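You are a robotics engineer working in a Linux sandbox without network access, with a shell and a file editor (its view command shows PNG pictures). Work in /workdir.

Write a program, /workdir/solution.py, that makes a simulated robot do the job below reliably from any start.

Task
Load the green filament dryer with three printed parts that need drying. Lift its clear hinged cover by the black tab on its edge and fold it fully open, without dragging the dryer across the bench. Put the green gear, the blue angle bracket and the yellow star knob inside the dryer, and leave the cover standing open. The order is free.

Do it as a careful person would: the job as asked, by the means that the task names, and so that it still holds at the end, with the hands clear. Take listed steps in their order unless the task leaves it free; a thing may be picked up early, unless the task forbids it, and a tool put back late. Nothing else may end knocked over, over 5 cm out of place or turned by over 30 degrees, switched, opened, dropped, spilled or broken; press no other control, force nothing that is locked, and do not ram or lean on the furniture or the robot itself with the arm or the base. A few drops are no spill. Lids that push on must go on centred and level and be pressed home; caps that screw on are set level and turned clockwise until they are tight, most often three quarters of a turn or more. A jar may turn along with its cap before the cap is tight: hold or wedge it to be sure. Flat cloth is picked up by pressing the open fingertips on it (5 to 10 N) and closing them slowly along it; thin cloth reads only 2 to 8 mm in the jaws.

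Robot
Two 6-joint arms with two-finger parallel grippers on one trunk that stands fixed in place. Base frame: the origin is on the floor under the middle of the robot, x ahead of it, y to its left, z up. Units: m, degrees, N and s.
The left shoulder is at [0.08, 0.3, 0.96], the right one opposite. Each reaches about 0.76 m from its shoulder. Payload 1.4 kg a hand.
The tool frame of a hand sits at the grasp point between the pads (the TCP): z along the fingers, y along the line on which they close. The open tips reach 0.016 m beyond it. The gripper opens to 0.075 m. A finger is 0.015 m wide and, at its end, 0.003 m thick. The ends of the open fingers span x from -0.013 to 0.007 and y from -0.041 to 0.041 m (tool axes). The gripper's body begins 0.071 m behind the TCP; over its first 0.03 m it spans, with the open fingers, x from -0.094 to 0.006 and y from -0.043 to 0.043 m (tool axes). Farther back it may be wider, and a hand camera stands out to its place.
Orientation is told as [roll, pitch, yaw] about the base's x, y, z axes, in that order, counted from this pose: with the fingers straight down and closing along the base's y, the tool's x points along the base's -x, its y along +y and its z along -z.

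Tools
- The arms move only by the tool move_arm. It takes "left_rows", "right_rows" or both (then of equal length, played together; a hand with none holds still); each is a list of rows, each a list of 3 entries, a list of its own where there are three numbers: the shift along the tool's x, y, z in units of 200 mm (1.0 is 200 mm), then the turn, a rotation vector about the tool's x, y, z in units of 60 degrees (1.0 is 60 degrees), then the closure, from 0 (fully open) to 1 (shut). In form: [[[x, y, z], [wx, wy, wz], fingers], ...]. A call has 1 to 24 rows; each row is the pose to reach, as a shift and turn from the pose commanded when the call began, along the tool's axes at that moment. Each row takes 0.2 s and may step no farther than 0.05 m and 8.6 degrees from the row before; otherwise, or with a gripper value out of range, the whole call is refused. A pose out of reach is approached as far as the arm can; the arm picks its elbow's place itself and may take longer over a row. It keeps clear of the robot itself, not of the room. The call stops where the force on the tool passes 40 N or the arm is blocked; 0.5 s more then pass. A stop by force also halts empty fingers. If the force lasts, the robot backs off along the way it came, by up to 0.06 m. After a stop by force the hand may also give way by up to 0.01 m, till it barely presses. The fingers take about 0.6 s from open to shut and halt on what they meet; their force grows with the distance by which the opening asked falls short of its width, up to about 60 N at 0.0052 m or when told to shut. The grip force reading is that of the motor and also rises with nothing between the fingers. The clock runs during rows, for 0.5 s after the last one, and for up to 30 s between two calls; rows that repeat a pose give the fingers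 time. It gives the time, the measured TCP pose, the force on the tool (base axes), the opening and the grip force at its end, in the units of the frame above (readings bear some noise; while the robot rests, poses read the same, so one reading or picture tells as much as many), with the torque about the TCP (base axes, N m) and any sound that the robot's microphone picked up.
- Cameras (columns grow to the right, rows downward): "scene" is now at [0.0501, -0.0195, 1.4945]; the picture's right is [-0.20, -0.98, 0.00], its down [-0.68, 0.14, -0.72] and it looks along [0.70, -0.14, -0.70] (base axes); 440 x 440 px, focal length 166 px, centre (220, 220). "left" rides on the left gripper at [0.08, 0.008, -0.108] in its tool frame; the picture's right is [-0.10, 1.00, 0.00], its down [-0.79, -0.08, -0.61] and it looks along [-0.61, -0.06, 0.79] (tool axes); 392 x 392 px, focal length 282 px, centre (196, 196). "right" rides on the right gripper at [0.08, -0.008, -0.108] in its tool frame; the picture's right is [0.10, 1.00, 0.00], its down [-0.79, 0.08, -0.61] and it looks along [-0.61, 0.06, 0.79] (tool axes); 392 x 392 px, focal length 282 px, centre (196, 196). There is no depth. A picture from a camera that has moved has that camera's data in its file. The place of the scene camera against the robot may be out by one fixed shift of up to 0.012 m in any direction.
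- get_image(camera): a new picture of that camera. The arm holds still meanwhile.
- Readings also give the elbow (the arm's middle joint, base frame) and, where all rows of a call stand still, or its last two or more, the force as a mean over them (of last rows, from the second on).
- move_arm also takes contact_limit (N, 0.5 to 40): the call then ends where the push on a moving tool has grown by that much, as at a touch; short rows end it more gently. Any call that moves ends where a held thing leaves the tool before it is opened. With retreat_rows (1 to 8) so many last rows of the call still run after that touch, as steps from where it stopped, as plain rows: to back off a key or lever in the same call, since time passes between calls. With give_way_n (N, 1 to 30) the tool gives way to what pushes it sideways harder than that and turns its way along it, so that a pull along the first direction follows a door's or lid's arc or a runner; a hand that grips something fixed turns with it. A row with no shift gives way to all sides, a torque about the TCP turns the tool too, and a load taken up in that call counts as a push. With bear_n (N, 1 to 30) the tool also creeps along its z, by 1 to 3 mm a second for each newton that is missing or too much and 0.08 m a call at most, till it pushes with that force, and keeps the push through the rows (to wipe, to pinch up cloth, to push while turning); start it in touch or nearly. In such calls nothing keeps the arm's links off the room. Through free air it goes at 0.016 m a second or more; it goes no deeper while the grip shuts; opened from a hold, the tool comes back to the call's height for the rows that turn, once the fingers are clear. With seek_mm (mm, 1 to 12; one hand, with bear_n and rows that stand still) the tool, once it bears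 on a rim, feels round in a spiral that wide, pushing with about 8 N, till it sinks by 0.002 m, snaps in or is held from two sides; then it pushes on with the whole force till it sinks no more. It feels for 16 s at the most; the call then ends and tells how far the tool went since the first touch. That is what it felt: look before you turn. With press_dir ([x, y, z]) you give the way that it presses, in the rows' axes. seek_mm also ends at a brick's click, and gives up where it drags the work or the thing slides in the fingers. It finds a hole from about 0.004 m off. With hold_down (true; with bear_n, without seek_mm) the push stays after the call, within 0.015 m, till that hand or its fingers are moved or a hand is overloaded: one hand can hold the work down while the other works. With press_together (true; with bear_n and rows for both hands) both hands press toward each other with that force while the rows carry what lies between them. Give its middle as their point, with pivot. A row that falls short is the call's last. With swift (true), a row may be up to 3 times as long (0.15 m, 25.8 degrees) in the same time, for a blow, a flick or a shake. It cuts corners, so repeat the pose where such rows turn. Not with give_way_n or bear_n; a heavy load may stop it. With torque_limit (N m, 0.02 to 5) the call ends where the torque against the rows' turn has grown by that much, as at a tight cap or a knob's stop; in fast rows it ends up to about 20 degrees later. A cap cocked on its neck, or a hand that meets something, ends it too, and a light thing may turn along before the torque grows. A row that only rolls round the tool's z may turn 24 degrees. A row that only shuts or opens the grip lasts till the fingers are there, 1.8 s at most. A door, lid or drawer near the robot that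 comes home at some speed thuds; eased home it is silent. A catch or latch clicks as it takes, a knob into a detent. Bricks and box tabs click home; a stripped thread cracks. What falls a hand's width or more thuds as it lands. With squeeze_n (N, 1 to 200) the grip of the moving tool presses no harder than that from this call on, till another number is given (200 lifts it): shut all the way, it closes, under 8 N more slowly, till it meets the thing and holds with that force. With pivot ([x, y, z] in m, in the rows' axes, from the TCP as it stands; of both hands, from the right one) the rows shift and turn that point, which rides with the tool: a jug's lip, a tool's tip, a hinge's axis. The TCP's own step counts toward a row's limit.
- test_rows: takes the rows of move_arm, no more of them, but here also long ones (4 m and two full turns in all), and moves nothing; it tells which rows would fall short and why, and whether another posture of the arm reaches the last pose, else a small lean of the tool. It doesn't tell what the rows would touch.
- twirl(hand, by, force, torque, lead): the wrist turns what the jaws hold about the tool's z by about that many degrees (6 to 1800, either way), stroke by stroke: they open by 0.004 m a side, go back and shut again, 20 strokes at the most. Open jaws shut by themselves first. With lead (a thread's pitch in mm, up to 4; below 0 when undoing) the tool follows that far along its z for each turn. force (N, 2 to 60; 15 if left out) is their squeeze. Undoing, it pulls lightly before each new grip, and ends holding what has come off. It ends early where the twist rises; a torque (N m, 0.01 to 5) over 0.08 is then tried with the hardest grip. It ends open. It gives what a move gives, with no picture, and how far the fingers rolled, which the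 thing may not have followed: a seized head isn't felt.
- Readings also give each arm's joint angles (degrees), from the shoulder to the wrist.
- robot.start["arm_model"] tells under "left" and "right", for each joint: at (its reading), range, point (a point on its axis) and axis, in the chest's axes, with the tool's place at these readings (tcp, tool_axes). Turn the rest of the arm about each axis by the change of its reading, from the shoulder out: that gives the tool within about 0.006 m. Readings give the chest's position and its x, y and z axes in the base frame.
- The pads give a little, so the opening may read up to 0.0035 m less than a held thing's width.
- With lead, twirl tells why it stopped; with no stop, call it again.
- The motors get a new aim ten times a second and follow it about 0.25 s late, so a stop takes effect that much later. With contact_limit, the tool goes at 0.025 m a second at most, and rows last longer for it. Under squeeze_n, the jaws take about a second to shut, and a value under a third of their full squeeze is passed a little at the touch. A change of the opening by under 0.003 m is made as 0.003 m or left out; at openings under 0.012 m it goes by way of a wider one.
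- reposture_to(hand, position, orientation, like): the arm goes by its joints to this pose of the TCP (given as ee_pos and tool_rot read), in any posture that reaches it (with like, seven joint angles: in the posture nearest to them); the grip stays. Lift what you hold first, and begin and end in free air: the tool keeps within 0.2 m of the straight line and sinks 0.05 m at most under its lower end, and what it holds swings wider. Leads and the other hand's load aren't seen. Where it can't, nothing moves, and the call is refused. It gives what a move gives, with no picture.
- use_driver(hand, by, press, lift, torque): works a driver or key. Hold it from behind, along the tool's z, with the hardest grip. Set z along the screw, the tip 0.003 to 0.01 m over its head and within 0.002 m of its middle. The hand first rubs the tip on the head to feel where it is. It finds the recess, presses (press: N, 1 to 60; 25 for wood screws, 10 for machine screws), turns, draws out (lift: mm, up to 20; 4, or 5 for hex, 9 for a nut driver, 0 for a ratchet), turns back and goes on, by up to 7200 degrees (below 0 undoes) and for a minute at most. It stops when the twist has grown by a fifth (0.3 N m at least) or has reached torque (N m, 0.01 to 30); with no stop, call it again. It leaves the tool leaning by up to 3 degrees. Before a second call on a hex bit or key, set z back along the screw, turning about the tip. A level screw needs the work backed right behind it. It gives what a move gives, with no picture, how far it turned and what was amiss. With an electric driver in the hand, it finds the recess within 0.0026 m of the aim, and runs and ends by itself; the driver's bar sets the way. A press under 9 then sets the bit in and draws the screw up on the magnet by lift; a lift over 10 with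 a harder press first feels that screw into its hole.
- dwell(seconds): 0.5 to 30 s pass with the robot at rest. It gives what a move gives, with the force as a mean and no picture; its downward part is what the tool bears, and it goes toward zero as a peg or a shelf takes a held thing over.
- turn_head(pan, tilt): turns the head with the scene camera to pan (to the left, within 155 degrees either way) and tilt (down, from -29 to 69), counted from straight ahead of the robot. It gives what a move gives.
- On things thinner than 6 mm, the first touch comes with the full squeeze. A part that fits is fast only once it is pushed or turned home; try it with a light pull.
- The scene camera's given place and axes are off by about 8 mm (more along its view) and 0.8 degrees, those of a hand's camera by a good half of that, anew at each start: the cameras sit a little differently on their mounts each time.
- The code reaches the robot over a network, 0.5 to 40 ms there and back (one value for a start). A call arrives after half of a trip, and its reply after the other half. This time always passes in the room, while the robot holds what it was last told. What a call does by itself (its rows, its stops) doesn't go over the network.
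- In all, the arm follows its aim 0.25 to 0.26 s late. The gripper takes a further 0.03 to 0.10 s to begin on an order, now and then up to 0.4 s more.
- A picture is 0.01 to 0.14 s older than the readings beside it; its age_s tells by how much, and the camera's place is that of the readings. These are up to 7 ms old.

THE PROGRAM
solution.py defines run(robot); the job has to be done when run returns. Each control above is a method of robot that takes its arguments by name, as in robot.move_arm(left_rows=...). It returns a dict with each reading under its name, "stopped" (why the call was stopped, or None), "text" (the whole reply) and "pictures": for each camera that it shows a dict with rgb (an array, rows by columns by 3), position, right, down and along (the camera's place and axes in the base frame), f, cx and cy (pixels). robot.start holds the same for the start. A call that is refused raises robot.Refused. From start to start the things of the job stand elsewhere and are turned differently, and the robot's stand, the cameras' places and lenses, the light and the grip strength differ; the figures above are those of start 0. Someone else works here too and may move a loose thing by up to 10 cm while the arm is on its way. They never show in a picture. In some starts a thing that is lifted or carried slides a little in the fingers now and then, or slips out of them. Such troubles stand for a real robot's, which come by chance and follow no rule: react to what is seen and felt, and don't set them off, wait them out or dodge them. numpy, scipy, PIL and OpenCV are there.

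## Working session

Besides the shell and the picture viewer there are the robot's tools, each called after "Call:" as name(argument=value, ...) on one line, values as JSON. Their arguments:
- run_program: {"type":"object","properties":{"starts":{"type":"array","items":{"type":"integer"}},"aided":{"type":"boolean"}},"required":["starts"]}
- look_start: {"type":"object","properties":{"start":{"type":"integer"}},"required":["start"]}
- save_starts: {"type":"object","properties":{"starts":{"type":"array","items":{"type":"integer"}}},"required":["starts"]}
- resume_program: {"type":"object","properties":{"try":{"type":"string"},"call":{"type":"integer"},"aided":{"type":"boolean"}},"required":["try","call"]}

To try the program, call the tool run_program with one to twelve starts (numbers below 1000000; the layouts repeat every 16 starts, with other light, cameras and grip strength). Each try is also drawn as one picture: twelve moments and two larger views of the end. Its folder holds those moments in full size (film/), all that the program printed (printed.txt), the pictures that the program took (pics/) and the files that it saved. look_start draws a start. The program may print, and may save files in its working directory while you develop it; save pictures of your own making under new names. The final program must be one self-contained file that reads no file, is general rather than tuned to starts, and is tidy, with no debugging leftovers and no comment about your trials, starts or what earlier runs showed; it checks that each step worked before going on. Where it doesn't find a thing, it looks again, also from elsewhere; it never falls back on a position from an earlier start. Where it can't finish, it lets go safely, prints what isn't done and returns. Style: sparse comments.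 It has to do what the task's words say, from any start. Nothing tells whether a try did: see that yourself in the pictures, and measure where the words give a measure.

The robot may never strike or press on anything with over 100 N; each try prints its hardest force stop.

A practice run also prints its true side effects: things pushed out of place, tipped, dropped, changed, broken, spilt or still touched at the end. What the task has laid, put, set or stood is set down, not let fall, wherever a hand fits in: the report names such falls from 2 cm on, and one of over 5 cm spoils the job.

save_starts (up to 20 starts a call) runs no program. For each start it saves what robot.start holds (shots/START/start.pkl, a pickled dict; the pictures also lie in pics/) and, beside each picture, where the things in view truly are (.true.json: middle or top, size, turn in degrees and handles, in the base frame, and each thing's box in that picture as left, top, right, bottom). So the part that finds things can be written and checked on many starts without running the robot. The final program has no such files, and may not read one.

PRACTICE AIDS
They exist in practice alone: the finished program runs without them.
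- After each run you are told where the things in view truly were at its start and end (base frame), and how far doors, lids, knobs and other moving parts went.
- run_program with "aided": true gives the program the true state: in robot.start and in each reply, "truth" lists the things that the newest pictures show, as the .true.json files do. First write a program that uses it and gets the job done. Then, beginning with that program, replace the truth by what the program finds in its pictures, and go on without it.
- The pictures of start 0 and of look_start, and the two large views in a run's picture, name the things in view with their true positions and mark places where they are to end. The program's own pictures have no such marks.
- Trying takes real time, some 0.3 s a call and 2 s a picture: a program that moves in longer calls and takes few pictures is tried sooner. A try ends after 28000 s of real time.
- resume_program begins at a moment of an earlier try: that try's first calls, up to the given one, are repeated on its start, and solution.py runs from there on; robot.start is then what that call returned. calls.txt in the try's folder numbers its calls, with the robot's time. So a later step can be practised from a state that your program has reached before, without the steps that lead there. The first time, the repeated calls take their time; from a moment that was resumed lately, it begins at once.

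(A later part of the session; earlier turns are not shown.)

```bash
cd /workdir && ls && wc -l src/*.py && cat src/a_arm.py src/b_sight.py
```

```text
bak
cal_d.py
cal_e.py
cal_f.py
cal_k.py
cal_k2.py
cal_p.py
dev.py
dev.txt
e1.py
e2.py
e3.py
e4.py
e5.py
e6.py
e7.py
e8.py
ex.py
kin.py
kin_data.pkl
lib.py
lib0.py
m1.py
mont.py
pics
reach.py
runs
sh.sh
shape.py
shots
solution.py
src
start0
stiff.py
t1.py
t2.py
t3.py
t4.py
t5.py
t6.py
t7.py
t8.py
tab.py
vis.py
  147 src/a_arm.py
  169 src/b_sight.py
  125 src/c_models.py
  168 src/d_hand.py
  148 src/e_room.py
  177 src/f_cover.py
  252 src/g_load.py
   31 src/h_run.py
 1217 total
"""Open the filament dryer by its tab and put the gear, the bracket and the knob in."""
from collections import namedtuple
from itertools import product, takewhile

import cv2
import numpy as np
from scipy.spatial.transform import Rotation

UP = np.array([0.0, 0.0, 1.0])
TOOL_DOWN = np.diag([-1.0, 1.0, -1.0])
JOINT_SPRING = np.array([80.0, 80.0, 80.0, 10.0, 10.0, 10.0])  # N m per radian
BENCH = 0.85


class Failed(Exception):
    pass


def vec(*values):
    return np.array(values, float)


def turn(axes, *degrees):
    angles = degrees if len(axes) > 1 else degrees[0]
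    return Rotation.from_euler(axes, angles, degrees=True).as_matrix()


def rotvec(R):
    return Rotation.from_matrix(R).as_rotvec()


def spin(w):
    return Rotation.from_rotvec(w).as_matrix()


def wrap(degrees, period=360.0):
    return (degrees + period / 2) % period - period / 2


def aim(yaw, lean, side=0.0):
    """Tool axes: fingers down, tipped away from the camera by lean, heading yaw."""
    return turn("xyz", side, -lean, yaw) @ TOOL_DOWN


class Pose:
    def __init__(self, p, R=None):
        self.p = np.array(p, float)
        self.R = np.eye(3) if R is None else R

    def __matmul__(self, other):
        return Pose(self.p + self.R @ other.p, self.R @ other.R)

    def __call__(self, points):
        return np.asarray(points, float) @ self.R.T + self.p

    def inv(self):
        return Pose(-self.R.T @ self.p, self.R.T)

    def shifted(self, d):
        return Pose(self.p + d, self.R)

    def yaw(self):
        return np.degrees(np.arctan2(self.R[1, 0], self.R[0, 0]))

    def gap_to(self, other):
        return np.linalg.norm(other.p - self.p), np.degrees(np.linalg.norm(rotvec(self.R.T @ other.R)))


def holding(point, place, R):
    """The tool pose with axes R that puts the tool's point at place."""
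    return Pose(place - R @ point, R)


def line(a, b, step=0.03, angle=7.0):
    d, w = a.gap_to(b)
    n = int(max(1, np.ceil(d / step), np.ceil(w / angle)))
    axis = rotvec(a.R.T @ b.R)
    return [Pose(a.p + (b.p - a.p) * k / n, a.R @ spin(axis * k / n)) for k in range(1, n + 1)]


class Chain:
    """An arm as heading, three pitches, a side swing and a roll (degrees)."""

    def __init__(self, model, chest):
        at, limit = np.array(model["at"]), np.array(model["range"])
        point, axis = np.array(model["point"]), np.array(model["axis"])
        self.base = np.array(chest) + vec(point[0, 0], point[0, 1], point[1, 2])
        self.out = np.linalg.norm((point[1] - point[0])[:2])
        wrist = point[5] + axis[5] * ((point[6] - point[5]) @ axis[5])
        links = np.diff([point[1], point[3], point[4], wrist], axis=0)
        self.length = np.linalg.norm(links, axis=1)
        self.tcp = np.array(model["tool_axes"]) @ (model["tcp"] - wrist) * vec(1, 0, 1)
        bend = np.degrees(np.arccos(links[0] @ links[1] / self.length[0] / self.length[1]))
        self.low = vec(-140, limit[1, 0], 0, limit[4, 0] + at[3] - bend, -85, -108)
        self.high = vec(140, limit[1, 1], limit[3, 1] - at[3] + bend, limit[4, 1] + at[3] - bend, 85, 108)

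    def joints(self, pose):
        w = pose.p - pose.R @ self.tcp - self.base
        heading = np.degrees(np.arctan2(w[1], w[0]))
        M = turn("z", -heading) @ pose.R @ TOOL_DOWN
        pitch = np.pi + np.arctan2(M[0, 2], M[2, 2])
        swing, roll = np.arcsin(np.clip(-M[1, 2], -1, 1)), np.arctan2(M[1, 0], M[1, 1])
        a, b, c = self.length
        r, z = np.hypot(w[0], w[1]) - self.out - c * np.sin(pitch), w[2] - c * np.cos(pitch)
        cos = (r * r + z * z - a * a - b * b) / (2 * a * b)
        if abs(cos) > 1:
            return None
        elbow = np.arccos(cos)
        shoulder = np.arctan2(r, z) - np.arctan2(b * np.sin(elbow), a + b * np.cos(elbow))
        return vec(heading, *np.degrees([shoulder, elbow, pitch - shoulder - elbow, swing, roll]))

    def slack(self, pose):
        """Degrees left to the nearest joint limit; a nearly straight elbow counts as one."""
        q = self.joints(pose)
        return -90.0 if q is None else min((q - self.low - vec(0, 0, 12, 0, 0, 0)).min(), (self.high - q).min())

    def frames(self, q):
        Z = turn("z", q[0])
        pitch = np.radians(np.cumsum(q[1:4]))
        links = self.length[:, None] * np.c_[np.sin(pitch), 0 * pitch, np.cos(pitch)]
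        points = self.base + np.cumsum(np.r_[[[0, 0, 0], [self.out, 0, 0]], links], axis=0) @ Z.T
        link = Z @ turn("y", q[1:4].sum() - 180)
        R = link @ turn("x", q[4]) @ turn("z", q[5]) @ TOOL_DOWN
        axes = np.array([UP, Z[:, 1], Z[:, 1], Z[:, 1], link[:, 0], -R[:, 2]])
        return Pose(points[4] + R @ self.tcp, R), points[[0, 1, 2, 3, 4, 4]], axes

    def pose(self, q):
        return self.frames(q)[0]

    def jacobian(self, q, point):
        pose, points, axes = self.frames(q)
        return np.cross(axes, pose(point) - points).T

    def loaded(self, pose, point, force):
        """The aim at which the springy joints exert force at the tool's point, held at pose."""
        q = self.joints(pose)
        return self.pose(q + np.degrees(self.jacobian(q, point).T @ force / JOINT_SPRING))

    def sweep(self, a, b, step=0.035, angle=7.5):
        """Poses from a to b with all joints turning evenly."""
        qa, qb = self.joints(a), self.joints(b)
        if qa is None or qb is None:
            return line(a, b, step, angle)
        fine = [self.pose(q) for q in np.linspace(qa, qb, 7)]
        d, w = np.max([u.gap_to(v) for u, v in zip(fine, fine[1:])], axis=0) * 6
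        n = int(max(1, np.ceil(d / step), np.ceil(w / angle)))
        return [self.pose(q) for q in np.linspace(qa, qb, n + 1)[1:]]


def block(low, high, bevel=0.0):
    """Corners of a box given in mm, with rounded edges."""
    corners = np.array(np.meshgrid(*zip(low, high))).reshape(3, -1).T
    out = np.sign(corners - corners.mean(0))
    bulges = [vec(*d) / np.linalg.norm(d) for d in np.ndindex(2, 2, 2) if any(d)]
    return np.unique(np.concatenate([corners + bevel * out * (d - 1) for d in bulges]), axis=0) / 1000


def drum(radius, low, high, x=0.0, y=0.0):
    """Rims of an upright cylinder given in mm."""
    a = np.radians(np.arange(0, 360, 15))
    return np.concatenate([np.c_[x + radius * np.cos(a), y + radius * np.sin(a), z + 0 * a] for z in (low, high)]) / 1000


def key(y, z):
    """A round key on an upright panel."""
    return drum(11, -3, -3)[:, ::-1] + vec(0, y, z) / 1000


def sample(image, pixels):
    u, v = pixels.reshape(-1, pixels.shape[-2], 2).astype(np.float32).transpose(2, 0, 1)
    return cv2.remap(image, u, v, cv2.INTER_LINEAR, borderMode=cv2.BORDER_REPLICATE).reshape(pixels.shape[:-1])


class View:
    """A picture with its camera, and layers in which a thing stands out by about 1."""

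    def __init__(self, picture):
        axes = np.array([picture["right"], picture["down"], picture["along"]]).T
        self.pose = Pose(picture["position"], spin(rotvec(axes)))
        self.f, self.centre = picture["f"], vec(picture["cx"], picture["cy"]) - 0.5
        self.rgb = picture["rgb"]
        r, g, b = cv2.GaussianBlur(self.rgb.astype(np.float32), (0, 0), 0.7).transpose(2, 0, 1)
        level = np.maximum(np.maximum(r, g), b) + 20
        self.layers = {
            "light": 2 * np.log(r + g + b + 45),
            "dark": -2 * np.log(r + g + b + 45),
            "olive": np.clip((g - r) / cv2.GaussianBlur(level, (0, 0), 12), -0.25, 0.25) * 6,
            "red": np.clip((r - g) / level, 0, 1) * 2,
            "green": np.minimum(g - r, 1.5 * (g - b)) / level * 2.2,
            "blue": (b - np.maximum(r, g)) / level * 2,
            "yellow": (np.minimum(r, g) - b - np.abs(r - g) / 2) / level * 3.5,
        }
        self.free = np.pad(np.ones(np.array(r.shape) - 4, np.float32), 2)

    def project(self, points):
        local = (points - self.pose.p) @ self.pose.R
        return self.centre + self.f * local[..., :2] / np.maximum(local[..., 2:], 0.01)

    def at_height(self, pixel, z):
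        ray = self.pose.R @ np.append((pixel - self.centre) / self.f, 1)
        return self.pose.p + ray * (z - self.pose.p[2]) / min(ray[2], -1e-3)

    def spots(self, layer, level, z, smallest, largest):
        """Places at height z of the patches that stand out in a layer and are that wide, the clearest first."""
        image = self.layers[layer]
        count, labels, stats, middles = cv2.connectedComponentsWithStats(np.uint8(image * self.free > level))
        found = []
        for k in range(1, count):
            place = self.at_height(middles[k], z)
            depth = (place - self.pose.p) @ self.pose.R[:, 2]
            width = np.sqrt(stats[k, cv2.CC_STAT_AREA]) * depth / self.f
            if smallest < width < largest and 0.2 < place[0] < 0.9 and abs(place[1]) < 0.8:
                found.append((image[labels == k].mean() * np.sqrt(width), place))
        return [place for _, place in sorted(found, key=lambda item: -item[0])[:6]]

    def mask(self, pieces, grow=0):
        mask = np.zeros(self.free.shape, np.uint8)
        for piece in pieces:
            hull = cv2.convexHull(np.round(self.project(piece) * 8).astype(np.int32))
            cv2.fillConvexPoly(mask, hull, 1, shift=3)
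        return cv2.dilate(mask, np.ones((2 * grow + 1,) * 2, np.uint8)) > 0

    def likeness(self, layer, pieces, window):
        """Correlation of a layer with the pieces' silhouette, within a window."""
        window = window & (self.free > 0)
        inside = self.mask(pieces)[window]
        if inside.sum() < 8 or inside.all():
            return 0.0
        return np.corrcoef(inside, self.layers[layer][window])[0, 1]

    def outline(self, pieces, pose, count):
        """Points on the outline of a set of convex pieces, with the outward directions in the picture."""
        hulls = []
        for piece in pieces:
            pixels = self.project(pose(piece))
            order = cv2.convexHull(pixels.astype(np.float32), returnPoints=False)[:, 0]
            side = np.roll(pixels[order], -1, 0) - pixels[order]
            length = np.linalg.norm(side, axis=1) + 1e-9
            hulls.append((piece[order], pixels[order], length, side[:, ::-1] * (1, -1) / length[:, None]))
        step = sum(hull[2].sum() for hull in hulls) / count
        points, normals = [], []
        for hull in hulls:
            corners, _, length, normal = hull
            along = np.interp(np.arange(step / 2, length.sum(), step), np.r_[0, length.cumsum()], range(len(length) + 1))
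            k, share = along.astype(int), along[:, None] % 1
            point = corners[k] * (1 - share) + np.roll(corners, -1, 0)[k] * share
            beyond = self.project(pose(point)) + normal[k]
            keep = np.ones(len(k), bool)
            for other in hulls:
                if other is not hull:
                    keep &= ((beyond[:, None] - other[1]) * other[3]).sum(2).max(1) > 0
            points.append(point[keep])
            normals.append(normal[k][keep])
        return np.concatenate(points), np.concatenate(normals)

    def contrast(self, layer, pixels, normals, width):
        """How much the layer drops outward across each outline point."""
        inner, outer = pixels - width * normals, pixels + width * normals
        drop = sample(self.layers[layer], inner) - sample(self.layers[layer], outer)
        return drop * sample(self.free, inner) * sample(self.free, outer)

    def search(self, marks, pose, spread):
        """The pose within the spread (m and radians) whose outlines fit best, by narrowing random draws."""
        draw = np.random.default_rng(0)
        mean, root = np.zeros(6), np.eye(6)
        for share in (1.0, 1.0, 0.7, 0.7, 0.5, 0.35, 0.25, 0.2):
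            x = mean + draw.standard_normal((1500, 6)) @ root.T
            turns, score = spin(x[:, 3:] * spread[3:]) @ pose.R, -0.002 * (x * x).sum(1)
            for layer, pieces, count in marks:
                points, normals = self.outline(pieces, nudged(pose, mean * spread), count / 2)
                pixels = self.project(points @ turns.transpose(0, 2, 1) + (pose.p + x[:, :3] * spread[:3])[:, None])
                width = max(1.2, share * np.clip(pixels[0].std(0).max() / 2, 2, 8))
                drops = np.clip(self.contrast(layer, pixels, normals, width), -0.3, 1)
                score += 2 * drops.sum(1) / sum(mark[2] for mark in marks)
            best = x[np.argsort(-score)[:30]]
            mean = np.average(best, 0, 1 / np.arange(2, 32))
            root = np.linalg.cholesky(1.5 * (best - mean).T @ (best - mean) / 30 + 0.05 * root @ root.T)
        return nudged(pose, mean * spread)

    def edges(self, marks, pose, reach):
        """Outline points with their outward directions, the edge found near each, and its clearness."""
        found = []
        offsets = np.arange(-reach, reach + 0.1, 0.25)[:, None]
        for layer, pieces, count in marks:
            points, normals = self.outline(pieces, pose, count)
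            pixels = self.project(pose(points))
            drop = self.contrast(layer, pixels + offsets[..., None] * normals, normals, 1.2)
            peak = (drop * (1 - 0.5 * (offsets / reach) ** 2)).argmax(0)
            top = np.maximum(drop[peak, range(len(peak))], 1e-6)
            near = np.maximum(drop - 0.7 * top, 0) * (np.abs(offsets - offsets[peak, 0]) < 2) + 1e-9
            edge = pixels + normals * np.average(offsets + 0 * near, 0, near)[:, None]
            found.append((points, normals, edge, np.clip(top * 4 - 0.3, 0, 1), sample(self.free, pixels)))
        return [np.concatenate(column) for column in zip(*found)]

    def refine(self, marks, pose, guess, spread):
        for reach in (6, 4, 3, 2.5, 2.5, 2.5):
            points, normals, edge, clear, seen = self.edges(marks, pose, reach)
            for _ in range(2):
                trials = [nudged(pose, d) for d in np.r_[[np.zeros(6)], 1e-5 * np.eye(6)]]
                miss = np.array([((self.project(t(points)) - edge) * normals).sum(1) for t in trials])
                slope = (miss[1:] - miss[0]) * 1e5 * spread[:, None]
                weight = 0.3 * clear / (1 + (3 * miss[0] / reach) ** 2) ** 2
                off = np.r_[pose.p - guess.p, rotvec(pose.R @ guess.R.T)] / spread
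                step = np.linalg.solve(slope * weight @ slope.T + np.eye(6), slope * weight @ miss[0] + off)
                pose = nudged(pose, -step * spread)
        return pose, (clear * (np.abs(miss[0]) < 1.2)).sum() / max(seen.sum(), 0.45 * len(seen))

    def fit(self, marks, guess, shift, tilt=0.0, heading=0.0, searches=(1.0, 0.4)):
        """The pose near the guess that lays the marks' outlines on the picture, and the share that fits."""
        spread = np.r_[np.ones(3) * shift, np.radians([tilt, tilt, heading])] + 1e-7
        starts = [guess] + [self.search(marks, guess, spread * scale) for scale in searches]
        return max((self.refine(marks, start, guess, spread) for start in starts), key=lambda found: found[1])


def nudged(pose, x):
    return Pose(pose.p + x[:3], spin(x[3:]) @ pose.R)
```

```bash
cd /workdir && cat src/c_models.py src/d_hand.py
```

```text
# Finger sections in mm: height along the tool's z, front and back edge in x, thickness.
FINGER = np.array([(16, 5.5, -7, 3), (8, 5.5, -13, 5), (-8, 5.5, -25, 8), (-25, 5.5, -45, 15), (-42, 5.5, -94, 22),
                   (-62, 6, -94, 23)])
OPEN = 0.075

# The dryer's frame sits under the middle of its front face, x to the back; the cover's on the hinge.
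BODY = [block((0, -125, 2.7), (44, 125, 70), 5.5), block((44, -125, 2.7), (304, 125, 70), 3)]
DISPLAY = block((-1, -32.6, 20.3), (-1, 49, 39.1))
SWITCH = block((-9.1, 83.4, 15), (-1.8, 98.6, 44.7))
DRYER_MARKS = [("olive", BODY, 200), ("light", [DISPLAY], 80), ("red", [SWITCH], 40)]
DRYER_BOXES = [((0, -125, 0), (57, 125, 70)), ((293, -125, 0), (310, 125, 75)), ((0, 112, 0), (304, 125, 70)),
               ((0, -125, 0), (304, -112, 70)), ((-18, -100, 0), (0, -68, 46)), ((-11, 81, 0), (0, 101, 47))]
HINGE = vec(0.304, 0, 0.070)
TAB = block((-284.5, -28, 8.7), (-259, 28, 17), 2)
COVER_BOXES = [((-260, -125, 0), (0, 125, 53)), ((-286, -29, 8), (-260, 29, 18))]
FULLY_OPEN = 98.0
WELL_FLOOR, DECK = 0.030, 0.070

# The dryer's neighbours on the bench, which the hands have to keep clear of.
START_KEY, LABEL = key(-60, 55), block((-1, -204, 91), (-1, -126, 127))
ENGRAVER_MARKS = [("red", [block((2, -217, 0), (45, 217, 131), 4)], 160), ("green", [START_KEY], 20),
                  ("red", [key(-110, 55), block((-9, 172, 40), (-2, 188, 70))], 40), ("yellow", [LABEL], 40)]
ENGRAVER_BOXES = [((-2, -222, 0), (50, 222, 134)), ((40, -222, 0), (420, 222, 146)), ((-12, 168, 0), (0, 195, 72)),
                  ((-8, -125, 0), (0, -45, 70)), ((50, -65, 0), (72, 65, 182))]
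SPOOL_MARKS = [("dark", [drum(98, 0, 64)], 160)]


def fingers(gap):
    pieces = []
    for side in (1, -1):
        rings = [vec([front, 0, z], [back, 0, z], [front, thick, z], [back, 3, z]) for z, front, back, thick in FINGER]
        rings = [(ring / 1000 + (0, gap / 2, 0)) * (1, side, 1) for ring in rings]
        pieces += [np.r_[a, b] for a, b in zip(rings, rings[1:])]
    return pieces


def hand_balls(gap):
    """Balls on the hand's surface, as x, y, z and radius in its tool frame."""
    balls = [(x, y, z, 0) for x in np.linspace(-94, 6, 8) for y in (-43, -22, 0, 22, 43) for z in (-64, -100)]
    balls += [(-44, 0, -115, 32), (-44, 0, -170, 72), (5, 0, -125, 18), (40, 0, -125, 18)]
    balls += [(77, 7, -118, 21), (77, -7, -118, 21)]
    for z in np.linspace(16, -62, 11):
        front, back, thick = (np.interp(-z, -FINGER[:, 0], FINGER[:, k]) for k in (1, 2, 3))
        for share in np.linspace(0, 1, int((front - back) / 14) + 2):
            x, y = front + share * (back - front), 500 * gap + thick + share * (3 - thick)
            balls += [(x, y, z, 0), (x, -y, z, 0)]
    return np.array(balls) / 1000


def cover(angle):
    return Pose(HINGE, turn("y", angle))


class Solid:
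    """A box in a frame, given in mm, with its upright edges rounded by a radius."""

    def __init__(self, frame, low, high, radius=0.0):
        self.local = (frame @ Pose(np.add(low, high) / 2000)).inv()
        self.half, self.radius = np.subtract(high, low) / 2000, radius / 1000

    @classmethod
    def round(cls, place, radius, height):
        return cls(Pose(place), (-radius, -radius, 0), (radius, radius, height), radius)

    def distance(self, points):
        out = np.abs(self.local(points)) - self.half
        flat, above = out[..., :2] + self.radius, out[..., 2]
        beside = np.linalg.norm(np.maximum(flat, 0), axis=-1) + np.minimum(flat.max(-1), 0) - self.radius
        return np.hypot(np.maximum(beside, 0), np.maximum(above, 0)) + np.minimum(np.maximum(beside, above), 0)


class Grip:
    """Where the fingers close (mm), along which heading (None for any), on what width, how low, and at what cost."""

    def __init__(self, point, heading, width, floor, cost=0.0):
        self.point, self.width, self.floor = vec(*point) / 1000, width / 1000, floor / 1000
        self.heading, self.cost, self.opening = heading, cost, min(self.width + 0.021, OPEN)


class Lie:
    """One way in which a part can rest, centred on its support, with the grips that it then offers."""

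    def __init__(self, pieces, R, period, grips, uncoloured=()):
        corners = np.concatenate([*pieces, *uncoloured]) @ R.T
        low, high = corners.min(0), corners.max(0)
        frame = Pose(-vec(*(low + high)[:2] / 2, low[2]), R)
        self.pieces, self.period = [frame(piece) for piece in pieces], period
        self.grips = grips
        for grip in grips:
            grip.point = frame(grip.point)
        self.corners = corners + frame.p
        self.radius, self.height = np.linalg.norm(self.corners[:, :2], axis=1).max(), high[2] - low[2]


class Part:
    """A printed part: its colour layer and level, its width, its lies, and how it was last seen."""

    def __init__(self, name, layer, level, width, lies):
        self.name, self.layer, self.level, self.width, self.lies = name, layer, level, width, lies
        self.lie, self.pose = lies[0], None

    def solid(self):
        return Solid.round(self.pose.p, 1000 * self.lie.radius, 1000 * self.lie.height)


def printed_parts():
    flat = np.eye(3)
    gear = [drum(27, 0, 8), drum(8, 8, 16)]
    bracket = [block((-18, -18, 0), (18, 18, 4)), block((-18, -18, 0), (-14, 18, 36))]
    lobes = [drum(5.5, 0, 10.5, 12 * np.cos(a), 12 * np.sin(a)) for a in np.radians(range(0, 360, 72))]
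    knob, screw = lobes + [drum(12.5, 0, 10.5), drum(7, 10.5, 17.5)], [drum(3, 17.5, 35)]
    return [
        Part("green gear", "green", 0.6, 0.045, [
            Lie(gear, flat, 20, [Grip((0, 0, 13), None, 16, 9), Grip((0, 0, 5), None, 56, 1, 1.5)])]),
        Part("blue angle bracket", "blue", 0.4, 0.034, [
            Lie(bracket, flat, 360, [Grip((-16, 0, 21), 0, 4, 10), Grip((-16, 0, 18), 90, 36, 9, 0.5),
                                     Grip((-16, 0, 27), 90, 36, 9, 1), *[Grip((-16, y, 26), 0, 4, 10, 0.7) for y in (-11, 11)]]),
            Lie(bracket, turn("x", 90), 360, [Grip((-16, 0, 24), 0, 4, 9), Grip((6, 0, 2), 90, 4, 9)]),
            Lie(bracket, turn("y", 135), 180, [Grip((-16, 0, 2), 90, 36, 4)])]),
        Part("yellow star knob", "yellow", 0.9, 0.028, [
            Lie(knob, flat, 72, [Grip((0, 0, 17), None, 14, 12), Grip((0, 0, 6), None, 32, 2, 1.5)], screw),
            *[Lie(knob, turn("y", tilt), 360, [Grip((0, 0, 5), 90, 33, 4)], screw) for tilt in (90, 115)]]),
    ]


class Hand:
    """An arm driven in true places: its joint readings are corrected by their estimated offsets."""

    def __init__(self, robot, side):
        self.robot, self.side = robot, side
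        self.sign = 1 if side == "left" else -1
        self.chain = Chain(robot.start["arm_model"][side], robot.start["chest position"])
        self.parked = Pose([0.20, self.sign * 0.52, 1.05], aim(self.sign * 45, 25))
        self.offsets = np.zeros(6)
        self.closure = 0.0
        self.read(robot.start)
        self.command = self.reading
        view = View(robot.start["pictures"][side])
        self.mount = self.told_mount = self.reading.inv() @ view.pose
        self.backdrop, self.calibrated = view.rgb, False

    def read(self, reply):
        key = self.side + "_"
        self.reading = Pose(reply[key + "ee_pos"], turn("xyz", *reply[key + "tool_rot"]) @ TOOL_DOWN)
        self.gap = reply[key + "finger_gap"]

    def corrected(self, pose, way=1):
        q = self.chain.joints(pose)
        return pose if q is None else self.chain.pose(q + way * self.offsets)

    @property
    def pose(self):
        return self.corrected(self.reading)

    @property
    def aim(self):
        return self.corrected(self.command)

    def slack(self, pose):
        return min(self.chain.slack(pose), self.chain.slack(self.corrected(pose, -1)))

    def heading_to(self, place):
        x, y, _ = place - self.chain.base
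        return np.degrees(np.arctan2(y, x))

    def raised(self, pose, height):
        """The pose so much higher, its fingers tipped outward as far as the arm needs to reach it."""
        axis = turn("z", self.heading_to(pose.p))[:, 1]
        for tip in range(0, 25 if height > 0 else 1, 4):
            higher = Pose(pose.p + height * UP, spin(-np.radians(tip) * axis) @ pose.R)
            if self.chain.slack(higher) > 8:
                break
        return higher

    def follow(self, poses, **options):
        return play({self: poses}, **options)

    def straight(self, goal, step=0.03, **options):
        return self.follow(line(self.aim, goal, step), **options)

    def swing(self, goal):
        return self.follow(self.chain.sweep(self.aim, goal) + [goal])

    def shift(self, goal, step=0.012, **options):
        """Go straight to the goal, aiming off by as much as the arm now trails its aim."""
        aim, pose = self.aim, self.pose
        return self.straight(Pose(goal.p + aim.p - pose.p, aim.R @ pose.R.T @ goal.R), step, **options)

    def settle(self, goal, within=0.002):
        for _ in range(4):
            distance, angle = self.pose.gap_to(goal)
            if distance < within and angle < 1.5:
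                break
            if not self.shift(goal):
                return False
        return True

    def grip(self, gap, **options):
        self.closure = float(np.clip(1 - gap / OPEN, 0, 1))
        return self.follow([self.aim] * 2, **options)

    def calibrate(self, picture):
        """Find where the camera sits from the open fingers, which stay dark in every picture."""
        self.backdrop = np.maximum(self.backdrop, picture["rgb"])
        view = View(dict(picture, rgb=self.backdrop))
        view.pose = self.told_mount
        view.free[int(0.62 * len(view.free)):] = 0
        ends = [piece for piece in fingers(OPEN) if piece[:, 2].min() > -0.03]
        tool, share = view.fit([("dark", ends, 300)], Pose([0, 0, 0]), 0.005, 0.5, 0.5)
        if share > 0.6:
            self.mount = tool.inv() @ self.told_mount
        self.calibrated = share > 0.75

    def look(self):
        picture = self.robot.get_image(camera=self.side)["pictures"][self.side]
        if not self.calibrated and self.gap > 0.074:
            self.calibrate(picture)
        view = View(picture)
        self.reading = view.pose @ self.told_mount.inv()
        view.pose = self.pose @ self.mount
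        view.free[view.mask([self.pose(piece) for piece in fingers(self.gap)], 3)] = 0
        view.free[int(0.72 * len(view.free)):] = 0
        return view


def play(paths, **options):
    """Move the hands through their poses together; False if the robot was stopped or fell short."""
    paths = {hand: [hand.corrected(pose, -1) for pose in poses] for hand, poses in paths.items()}
    for hand, poses in paths.items():
        paths[hand] = [step for a, b in zip([hand.command] + poses, poses) for step in line(a, b, 0.048, 8.4)]
    count = max(len(poses) for poses in paths.values())
    for first in range(0, count, 24):
        rows = {}
        for hand, poses in paths.items():
            part = [poses[min(k, len(poses) - 1)] for k in range(first, min(first + 24, count))]
            steps = [hand.command.inv() @ pose for pose in part]
            rows[hand.side + "_rows"] = [
                [(step.p / 0.2).tolist(), (np.degrees(rotvec(step.R)) / 60).tolist(), hand.closure] for step in steps]
        reply = hand.robot.move_arm(**rows, **options)
        short = reply["stopped"] or any("out of reach" in key for key in reply)
        for hand, poses in paths.items():
            hand.read(reply)
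            hand.command = hand.reading if short else poses[min(first + 24, len(poses)) - 1]
        if short:
            return False
    return True


class Survey:
    """Kalman estimate of the dryer's place on the bench and of both arms' joint offsets."""

    def __init__(self, hands, dryer):
        self.hands = hands
        self.state = np.r_[np.zeros(12), dryer.p[:2], dryer.yaw()]
        self.cov = np.diag(np.r_[[1.2, 1.2, 0.8, 1.5, 1.6, 2.5] * 2, 0.014, 0.014, 0.8] ** 2)
        for k, hand in enumerate(hands):
            hand.offsets = self.state[6 * k:6 * k + 6]

    @staticmethod
    def place(state):
        return Pose([state[12], state[13], BENCH], turn("z", state[14]))

    @property
    def dryer(self):
        return self.place(self.state)

    def moved_to(self, dryer):
        self.state[12:] = *dryer.p[:2], dryer.yaw()
        self.cov[12:], self.cov[:, 12:] = 0, 0
        self.cov[12:, 12:] = np.diag(vec(0.02, 0.02, 3) ** 2)

    def update(self, hand, seen):
        """Take in the dryer's pose as this hand sees it; False if it does not agree with what is known."""
        q, k = hand.chain.joints(hand.reading), 6 * self.hands.index(hand)
        if q is None:
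            return False
        measured = seen.inv() @ hand.pose

        def miss(state):
            tool = self.place(state).inv() @ hand.chain.pose(q + state[k:k + 6])
            return np.r_[(measured.p - tool.p) / 0.002, np.degrees(rotvec(measured.R @ tool.R.T)) / 0.5]

        error = miss(self.state)
        slope = np.array([error - miss(self.state + d) for d in 1e-4 * np.eye(15)]).T * 1e4
        inverse = np.linalg.inv(slope @ self.cov @ slope.T + np.eye(6))
        if error @ inverse @ error > 35:
            return False
        gain = self.cov @ slope.T @ inverse
        self.state += gain @ error
        self.cov -= gain @ slope @ self.cov
        return True
```

```bash
cd /workdir && cat src/e_room.py src/f_cover.py
```

```text
class Room:
    """What is known of the bench, and how the hands get about above it."""

    def __init__(self, robot):
        self.robot = robot
        self.hands = [Hand(robot, "left"), Hand(robot, "right")]
        self.parts = printed_parts()
        self.survey = self.engraver = self.spool = None
        self.angle = 0.0

    @property
    def dryer(self):
        return self.survey.dryer

    def marks(self):
        return DRYER_MARKS + [("dark", [cover(0)(TAB)], 80)] if self.angle < 1 else DRYER_MARKS

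    def in_well(self, place, margin=0.0):
        x, y, _ = self.dryer.inv()(place)
        return 0.057 + margin < x < 0.293 - margin and abs(y) < 0.112 - margin

    def solids(self, without=None):
        found = [Solid(self.dryer, *box) for box in DRYER_BOXES]
        found += [Solid(self.dryer @ cover(self.angle), *box) for box in COVER_BOXES]
        if self.engraver:
            found += [Solid(self.engraver, *box) for box in ENGRAVER_BOXES]
        if self.spool:
            found.append(Solid.round(self.spool.p, 102, 66))
        return found + [part.solid() for part in self.parts if part.pose and part is not without]

    def clearance(self, poses, balls, without=None):
        """The free space round the balls at each pose; what is near the fingertips may come down to the ground."""
        points, radius = np.array([pose(balls[:, :3]) for pose in poses]), balls[:, 3]
        free = np.min([solid.distance(points) for solid in self.solids(without)], axis=0) - radius
        floor = Solid(self.dryer, (0, -125, 0), (304, 125, 1000 * WELL_FLOOR)).distance(points)
        ground = np.minimum(floor, points[..., 2] - BENCH - 0.008) - radius
        return np.minimum(free.min(1), ground[:, balls[:, 2] < -0.05].min(1))

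    def route(self, hand, a, b, balls, without=None):
        """Poses from a to b that keep the balls clear, with no more of a detour than need be; None if there are none."""
        ends = self.clearance([a, b], balls, without).min()
        best, most = None, min(0.004, ends - 0.002)
        for back, top in product((0, 0.07), np.arange(min(a.p[2], b.p[2]), max(a.p[2], b.p[2], BENCH + 0.26), 0.025)):
            up, over = (hand.raised(pose, max(top - pose.p[2], 0)) for pose in (a, b))
            middle = hand.chain.sweep(up, over, 0.01)
            via = [up, middle[len(middle) // 2].shifted(vec(-back, 0, 0)), over]
            if min(hand.chain.slack(pose) for pose in via) < -5:
                continue

            def poses(step):
                across = hand.chain.sweep(*via[:2], step, 220 * step) + hand.chain.sweep(*via[1:], step, 220 * step)
                return line(a, up, step) + across + line(over, b, min(step, 0.02))

            free = self.clearance(poses(0.012), balls, without).min()
            if free > most:
                best, most = poses(0.035), free
            if free >= min(0.018, ends - 0.002):
                break
        return best

    def travel(self, hand, goal, gap=OPEN):
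        path = self.route(hand, hand.aim, goal, hand_balls(gap))
        if path is None:
            raise Failed("there is no clear way for the hand")
        if not hand.follow(path):
            raise Failed("the hand was stopped on its way")

    def park(self, hand):
        if hand.aim.gap_to(hand.parked)[0] > 0.02:
            self.travel(hand, hand.parked)

    def start(self):
        """Raise the hands, let their cameras see the fingers against the wall, and get them out of view."""
        play({hand: [hand.aim.shifted(0.11 * UP)] for hand in self.hands})
        play({hand: hand.chain.sweep(hand.aim, Pose([0.27, hand.sign * 0.36, 1.12], aim(0, 60))) for hand in self.hands})
        for hand in self.hands:
            hand.look()
        play({hand: hand.chain.sweep(hand.aim, hand.parked) for hand in self.hands})

    def views(self):
        """Pictures of the bench: the scene camera's as it stands, then with the head turned, then the hands'."""
        def scene():
            return View(self.robot.get_image(camera="scene")["pictures"]["scene"])

        yield scene()
        yield scene()
        if "head pan, tilt" in self.robot.start:
            for pan in (0, 30, -30):
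                self.robot.turn_head(pan=pan, tilt=45)
                yield scene()
        for hand in self.hands:
            hand.swing(Pose([0.27, hand.sign * 0.22, 1.15], aim(-hand.sign * 25, 30)))
            view = hand.look()
            hand.swing(hand.parked)
            yield view

    @staticmethod
    def best_fit(view, marks, guesses, shift, tilt, heading, least):
        fits = [view.fit(marks, guess, shift, tilt, heading, [1]) for guess in guesses]
        pose, share = max(fits, key=lambda fit: fit[1], default=(None, 0))
        return pose if share > least else None

    def overview(self):
        """A picture of the whole bench, its camera set right by where the dryer shows in it."""
        for hand in self.hands:
            self.park(hand)
        for view in self.views():
            guesses = [Pose(spot - SWITCH.mean(0)) for spot in view.spots("red", 0.8, BENCH + 0.03, 0.008, 0.035)]
            known = [self.dryer] if self.survey else []
            seen = self.best_fit(view, DRYER_MARKS, known + guesses, 0.014, 0.8, 10, 0.52)
            if seen:
                break
        else:
            raise Failed("the dryer is not to be seen")
        if not self.survey:
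            self.survey = Survey(self.hands, seen)
        elif np.any(np.array(self.dryer.gap_to(seen)) > (0.045, 4)):
            self.survey.moved_to(seen)
        view.pose = self.dryer @ seen.inv() @ view.pose
        self.find_neighbours(view)
        return view

    def find_neighbours(self, view):
        flat = vec(1, 1, 0.1)
        guesses = [Pose(spot - mark.mean(0)) for layer, level, mark in (("green", 0.45, START_KEY), ("yellow", 0.9, LABEL))
                   for spot in view.spots(layer, level, BENCH + mark[:, 2].mean(), 0.006, 0.06)[:3]]
        self.engraver = self.best_fit(view, ENGRAVER_MARKS, guesses, 0.012 * flat, 0, 2, 0.5) or self.engraver
        places = np.array(list(product(np.arange(0.3, 0.8, 0.012), np.arange(-0.8, 0.8, 0.012), [BENCH])))
        inner, outer = (sample(view.layers["dark"], view.project(places[:, None] + drum(r, 64, 64))) for r in (88, 110))
        guesses = [Pose(places[np.clip(inner - outer, -0.5, 0.7).mean(1).argmax()])]
        self.spool = self.best_fit(view, SPOOL_MARKS, guesses, 0.012 * flat, 0, 0, 0.5) or self.spool

    def sight_dryer(self, hand, point=UP * 0):
        """The dryer's pose, placed so that its point lies where this hand sees it."""
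        seen, share = hand.look().fit(self.marks(), self.dryer, 0.012, 2.5, 2.5)
        in_tool = hand.pose.inv() @ seen
        if share < 0.45 or not self.survey.update(hand, seen):
            raise Failed("the dryer is not where it was")
        return self.dryer.shifted((hand.pose @ in_tool)(point) - self.dryer(point))

    def face_dryer(self, hand):
        """Show this hand's camera the dryer's front, which tells how far the arm is from its readings."""
        poses = [self.dryer @ Pose([-0.05, hand.sign * y, 0.13], aim(-hand.sign * yaw, 38))
                 for y, yaw in ((0.02, 0), (0.05, 10), (0.08, 20), (0.12, 30))]
        self.travel(hand, max(poses, key=lambda pose: min(hand.slack(pose), 25)))
        self.sight_dryer(hand)


PINCH = vec(-0.003, 0, 0.008)  # tool point that holds the tab
CORNER = vec(0.004, 0, 0.015)  # lowest corner of a leaning hand's fingertips
TIP = vec(0, 0, 0.016)
TAB_SIDE, TAB_FACE = vec(-0.277, 0, 0.015), vec(-0.274, 0, 0.0087)
TAB_WIDTH = 0.056
MOST_LAG = 0.102  # an arm that trails its aim by more is stopped as blocked


class Cover:
    """Opens the cover: one hand holds the dryer down while the other works the tab."""

    def __init__(self, room):
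        self.room, self.dryer = room, room.dryer
        top = room.dryer(cover(FULLY_OPEN)(TAB_FACE))
        self.puller, self.holder = sorted(room.hands, key=lambda hand: np.linalg.norm(top - hand.chain.base))
        self.bearing = None

    def angle_of(self, place, on_cover):
        """The cover's angle at which its point comes nearest to a place."""
        x, _, z = self.dryer.inv()(place) - HINGE
        return np.degrees(np.arctan2(z, -x) - np.arctan2(on_cover[2], -on_cover[0]))

    def on_tab(self, angle):
        lean = np.interp(angle, [0, 15, 30, 60, 82], [42, 45, 60, 88, 106])
        return holding(PINCH, self.dryer(cover(angle)(TAB_SIDE)), self.dryer.R @ aim(0, lean))

    def behind_tab(self, angle, distance=0.0):
        """Shut fingertips before the tab's underside, pointing away from the shoulder for the longest reach."""
        place = self.dryer(cover(angle)(TAB_FACE - distance * UP))
        return holding(TIP, place, aim(self.puller.heading_to(place), np.interp(angle, [50, 82], [80, 104])))

    def pressing(self, force):
        way = self.dryer.R @ vec(0.4, -0.1 * self.holder.sign, -1)
        aims = (self.holder.chain.loaded(self.bearing, CORNER, f * way) for f in np.arange(force, 0, -0.5))
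        return next(pose for pose in aims if self.bearing.gap_to(pose)[0] < MOST_LAG)

    def pulling(self, rest, force):
        """Pull up, and the more toward the robot, where the arm is stiffer, the harder the pull."""
        for back in np.arange(0.45, 0.9, 0.05):
            pose = self.puller.chain.loaded(rest, PINCH, self.dryer.R @ vec(-back, 0.1 * self.puller.sign, 1) * force)
            if rest.gap_to(pose)[0] < MOST_LAG:
                return pose
        return None

    def hold_down(self):
        hand, room = self.holder, self.room
        spot = vec(0.016, hand.sign * 0.100, DECK)
        R = aim(-hand.sign * 15, 41, -hand.sign * 14)
        room.face_dryer(hand)
        hand.swing(room.dryer @ holding(CORNER, spot + vec(-0.04, 0, 0.045), R))
        dryer = room.sight_dryer(hand, spot)
        hand.closure = 1.0
        hand.swing(dryer @ holding(CORNER, spot + 0.03 * UP, R))
        hand.settle(dryer @ holding(CORNER, spot + 0.012 * UP, R), 0.004)
        hand.shift(dryer @ holding(CORNER, spot - 0.004 * UP, R), 0.005)
        self.bearing = hand.aim
        hand.straight(self.pressing(4), 0.006)
        if abs(dryer.inv()(hand.pose(CORNER))[2] - DECK) > 0.012:
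            raise Failed("the holding hand missed the dryer's top")

    def take_tab(self):
        hand, room, tab = self.puller, self.room, cover(0)(TAB_SIDE)
        room.face_dryer(hand)
        self.dryer = room.dryer
        hand.swing(self.on_tab(0).shifted(self.dryer.R @ vec(-0.030, 0, 0.018)))
        for away in (vec(-0.012, 0, 0.007), vec(0, 0, 0)):
            self.dryer = room.sight_dryer(hand, tab)
            hand.settle(self.on_tab(0).shifted(self.dryer.R @ away))
        hand.grip(0, squeeze_n=45)
        if not self.has_tab():
            raise Failed("the fingers missed the tab")
        self.dryer = self.dryer.shifted(hand.pose(PINCH) - self.dryer(tab))

    def has_tab(self):
        return abs(self.puller.gap - TAB_WIDTH) < 0.005

    def track(self):
        self.room.angle = max(self.angle_of(self.puller.pose(PINCH), TAB_SIDE), 0)

    def unlatch(self):
        """Pull and press ever harder until the catch lets go."""
        hand, rest = self.puller, self.puller.aim
        for force in range(8, 40, 2):
            pull, press = self.pulling(rest, force), self.pressing(force - 2)
            if pull is None or not play({hand: line(hand.aim, pull, 0.01), self.holder: line(self.holder.aim, press, 0.015)}):
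                break
            if not self.has_tab():
                raise Failed("the tab slipped from the fingers")
            if self.angle_of(hand.pose(PINCH), TAB_SIDE) > 3.2:
                return self.track()
        raise Failed("the cover's catch did not let go")

    def swing_up(self):
        hand = self.puller
        arc = [self.on_tab(angle) for angle in np.arange(self.room.angle + 2, FULLY_OPEN - 1, 2)]
        arc = list(takewhile(lambda pose: hand.slack(pose) > 4, arc))
        play({hand: line(hand.aim, arc[0], 0.015), self.holder: line(self.holder.aim, self.pressing(8), 0.015)}, squeeze_n=25)
        hand.follow(arc[1:])
        self.track()
        if not self.has_tab() or self.room.angle < 75:
            raise Failed("the cover did not come up")

    def stays_short(self):
        """Let go of the tab, and feel whether it is still there or the cover has leaned back on its stop."""
        self.puller.grip(OPEN)
        if self.room.angle < FULLY_OPEN - 3:
            self.room.robot.dwell(seconds=1)
            self.puller.grip(0, squeeze_n=10)
            if self.has_tab():
                self.puller.grip(OPEN)
                return True
        return False

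    def fold_back(self):
        """Push the tab on, to just short of the stop, with the shut fingertips."""
        hand, angle = self.puller, self.room.angle
        hand.straight(self.behind_tab(angle, 0.03), 0.015)
        hand.grip(0)
        hand.settle(self.behind_tab(angle, 0.01), 0.003)
        arc = [self.behind_tab(a) for a in np.arange(angle, FULLY_OPEN - 1, 1.0)]
        hand.follow(list(takewhile(lambda pose: hand.slack(pose) > -4, arc)) or [hand.aim])

    def withdraw(self):
        """Ease off any push or pull, open the fingers and back both hands away."""
        for hand in (self.puller, self.holder):
            if hand.aim.gap_to(hand.pose)[0] > 0.015:
                hand.straight(hand.pose, 0.012)
            if hand is self.puller and hand.gap > 0.03:
                hand.grip(OPEN)
            if hand.aim.p[0] > 0.3:
                back = vec(-0.055, 0, 0.012 if hand.aim.p[2] > BENCH + 0.2 else 0.045)
                hand.straight(hand.aim.shifted(0.01 * UP), 0.01)
                hand.straight(hand.aim.shifted(self.dryer.R @ back), 0.015)
            hand.closure = 0.0

    def lift(self):
        self.hold_down()
        self.take_tab()
        self.unlatch()
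        self.swing_up()
        if self.stays_short():
            self.fold_back()

    def push(self):
        """Finish a cover that has stuck part of the way up."""
        self.hold_down()
        self.room.angle = max(self.room.angle - 6, 45)
        self.room.travel(self.puller, self.behind_tab(self.room.angle, 0.06))
        self.fold_back()


def cover_state(room, view):
    for state, angle, shift, least in (("open", FULLY_OPEN, 0.012, 0.75), ("shut", 0.0, 0.004, 0.55)):
        if view.fit([("dark", [TAB], 80)], room.dryer @ cover(angle), shift, 0.5, 0.5, [1])[1] > least:
            room.angle = angle
            return state
    return "ajar" if room.angle > 30 else "shut"


def open_cover(room):
    """Returns a view of the bench with the cover standing open."""
    trouble = "it does not stay open"
    for attempt in range(5):
        view = room.overview()
        state = cover_state(room, view)
        if state == "open":
            return view
        if attempt < 4:
            job = Cover(room)
            try:
                job.lift() if state == "shut" else job.push()
            except Failed as reason:
                trouble = reason
            job.withdraw()
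    raise Failed(f"the cover is not open: {trouble}")
```

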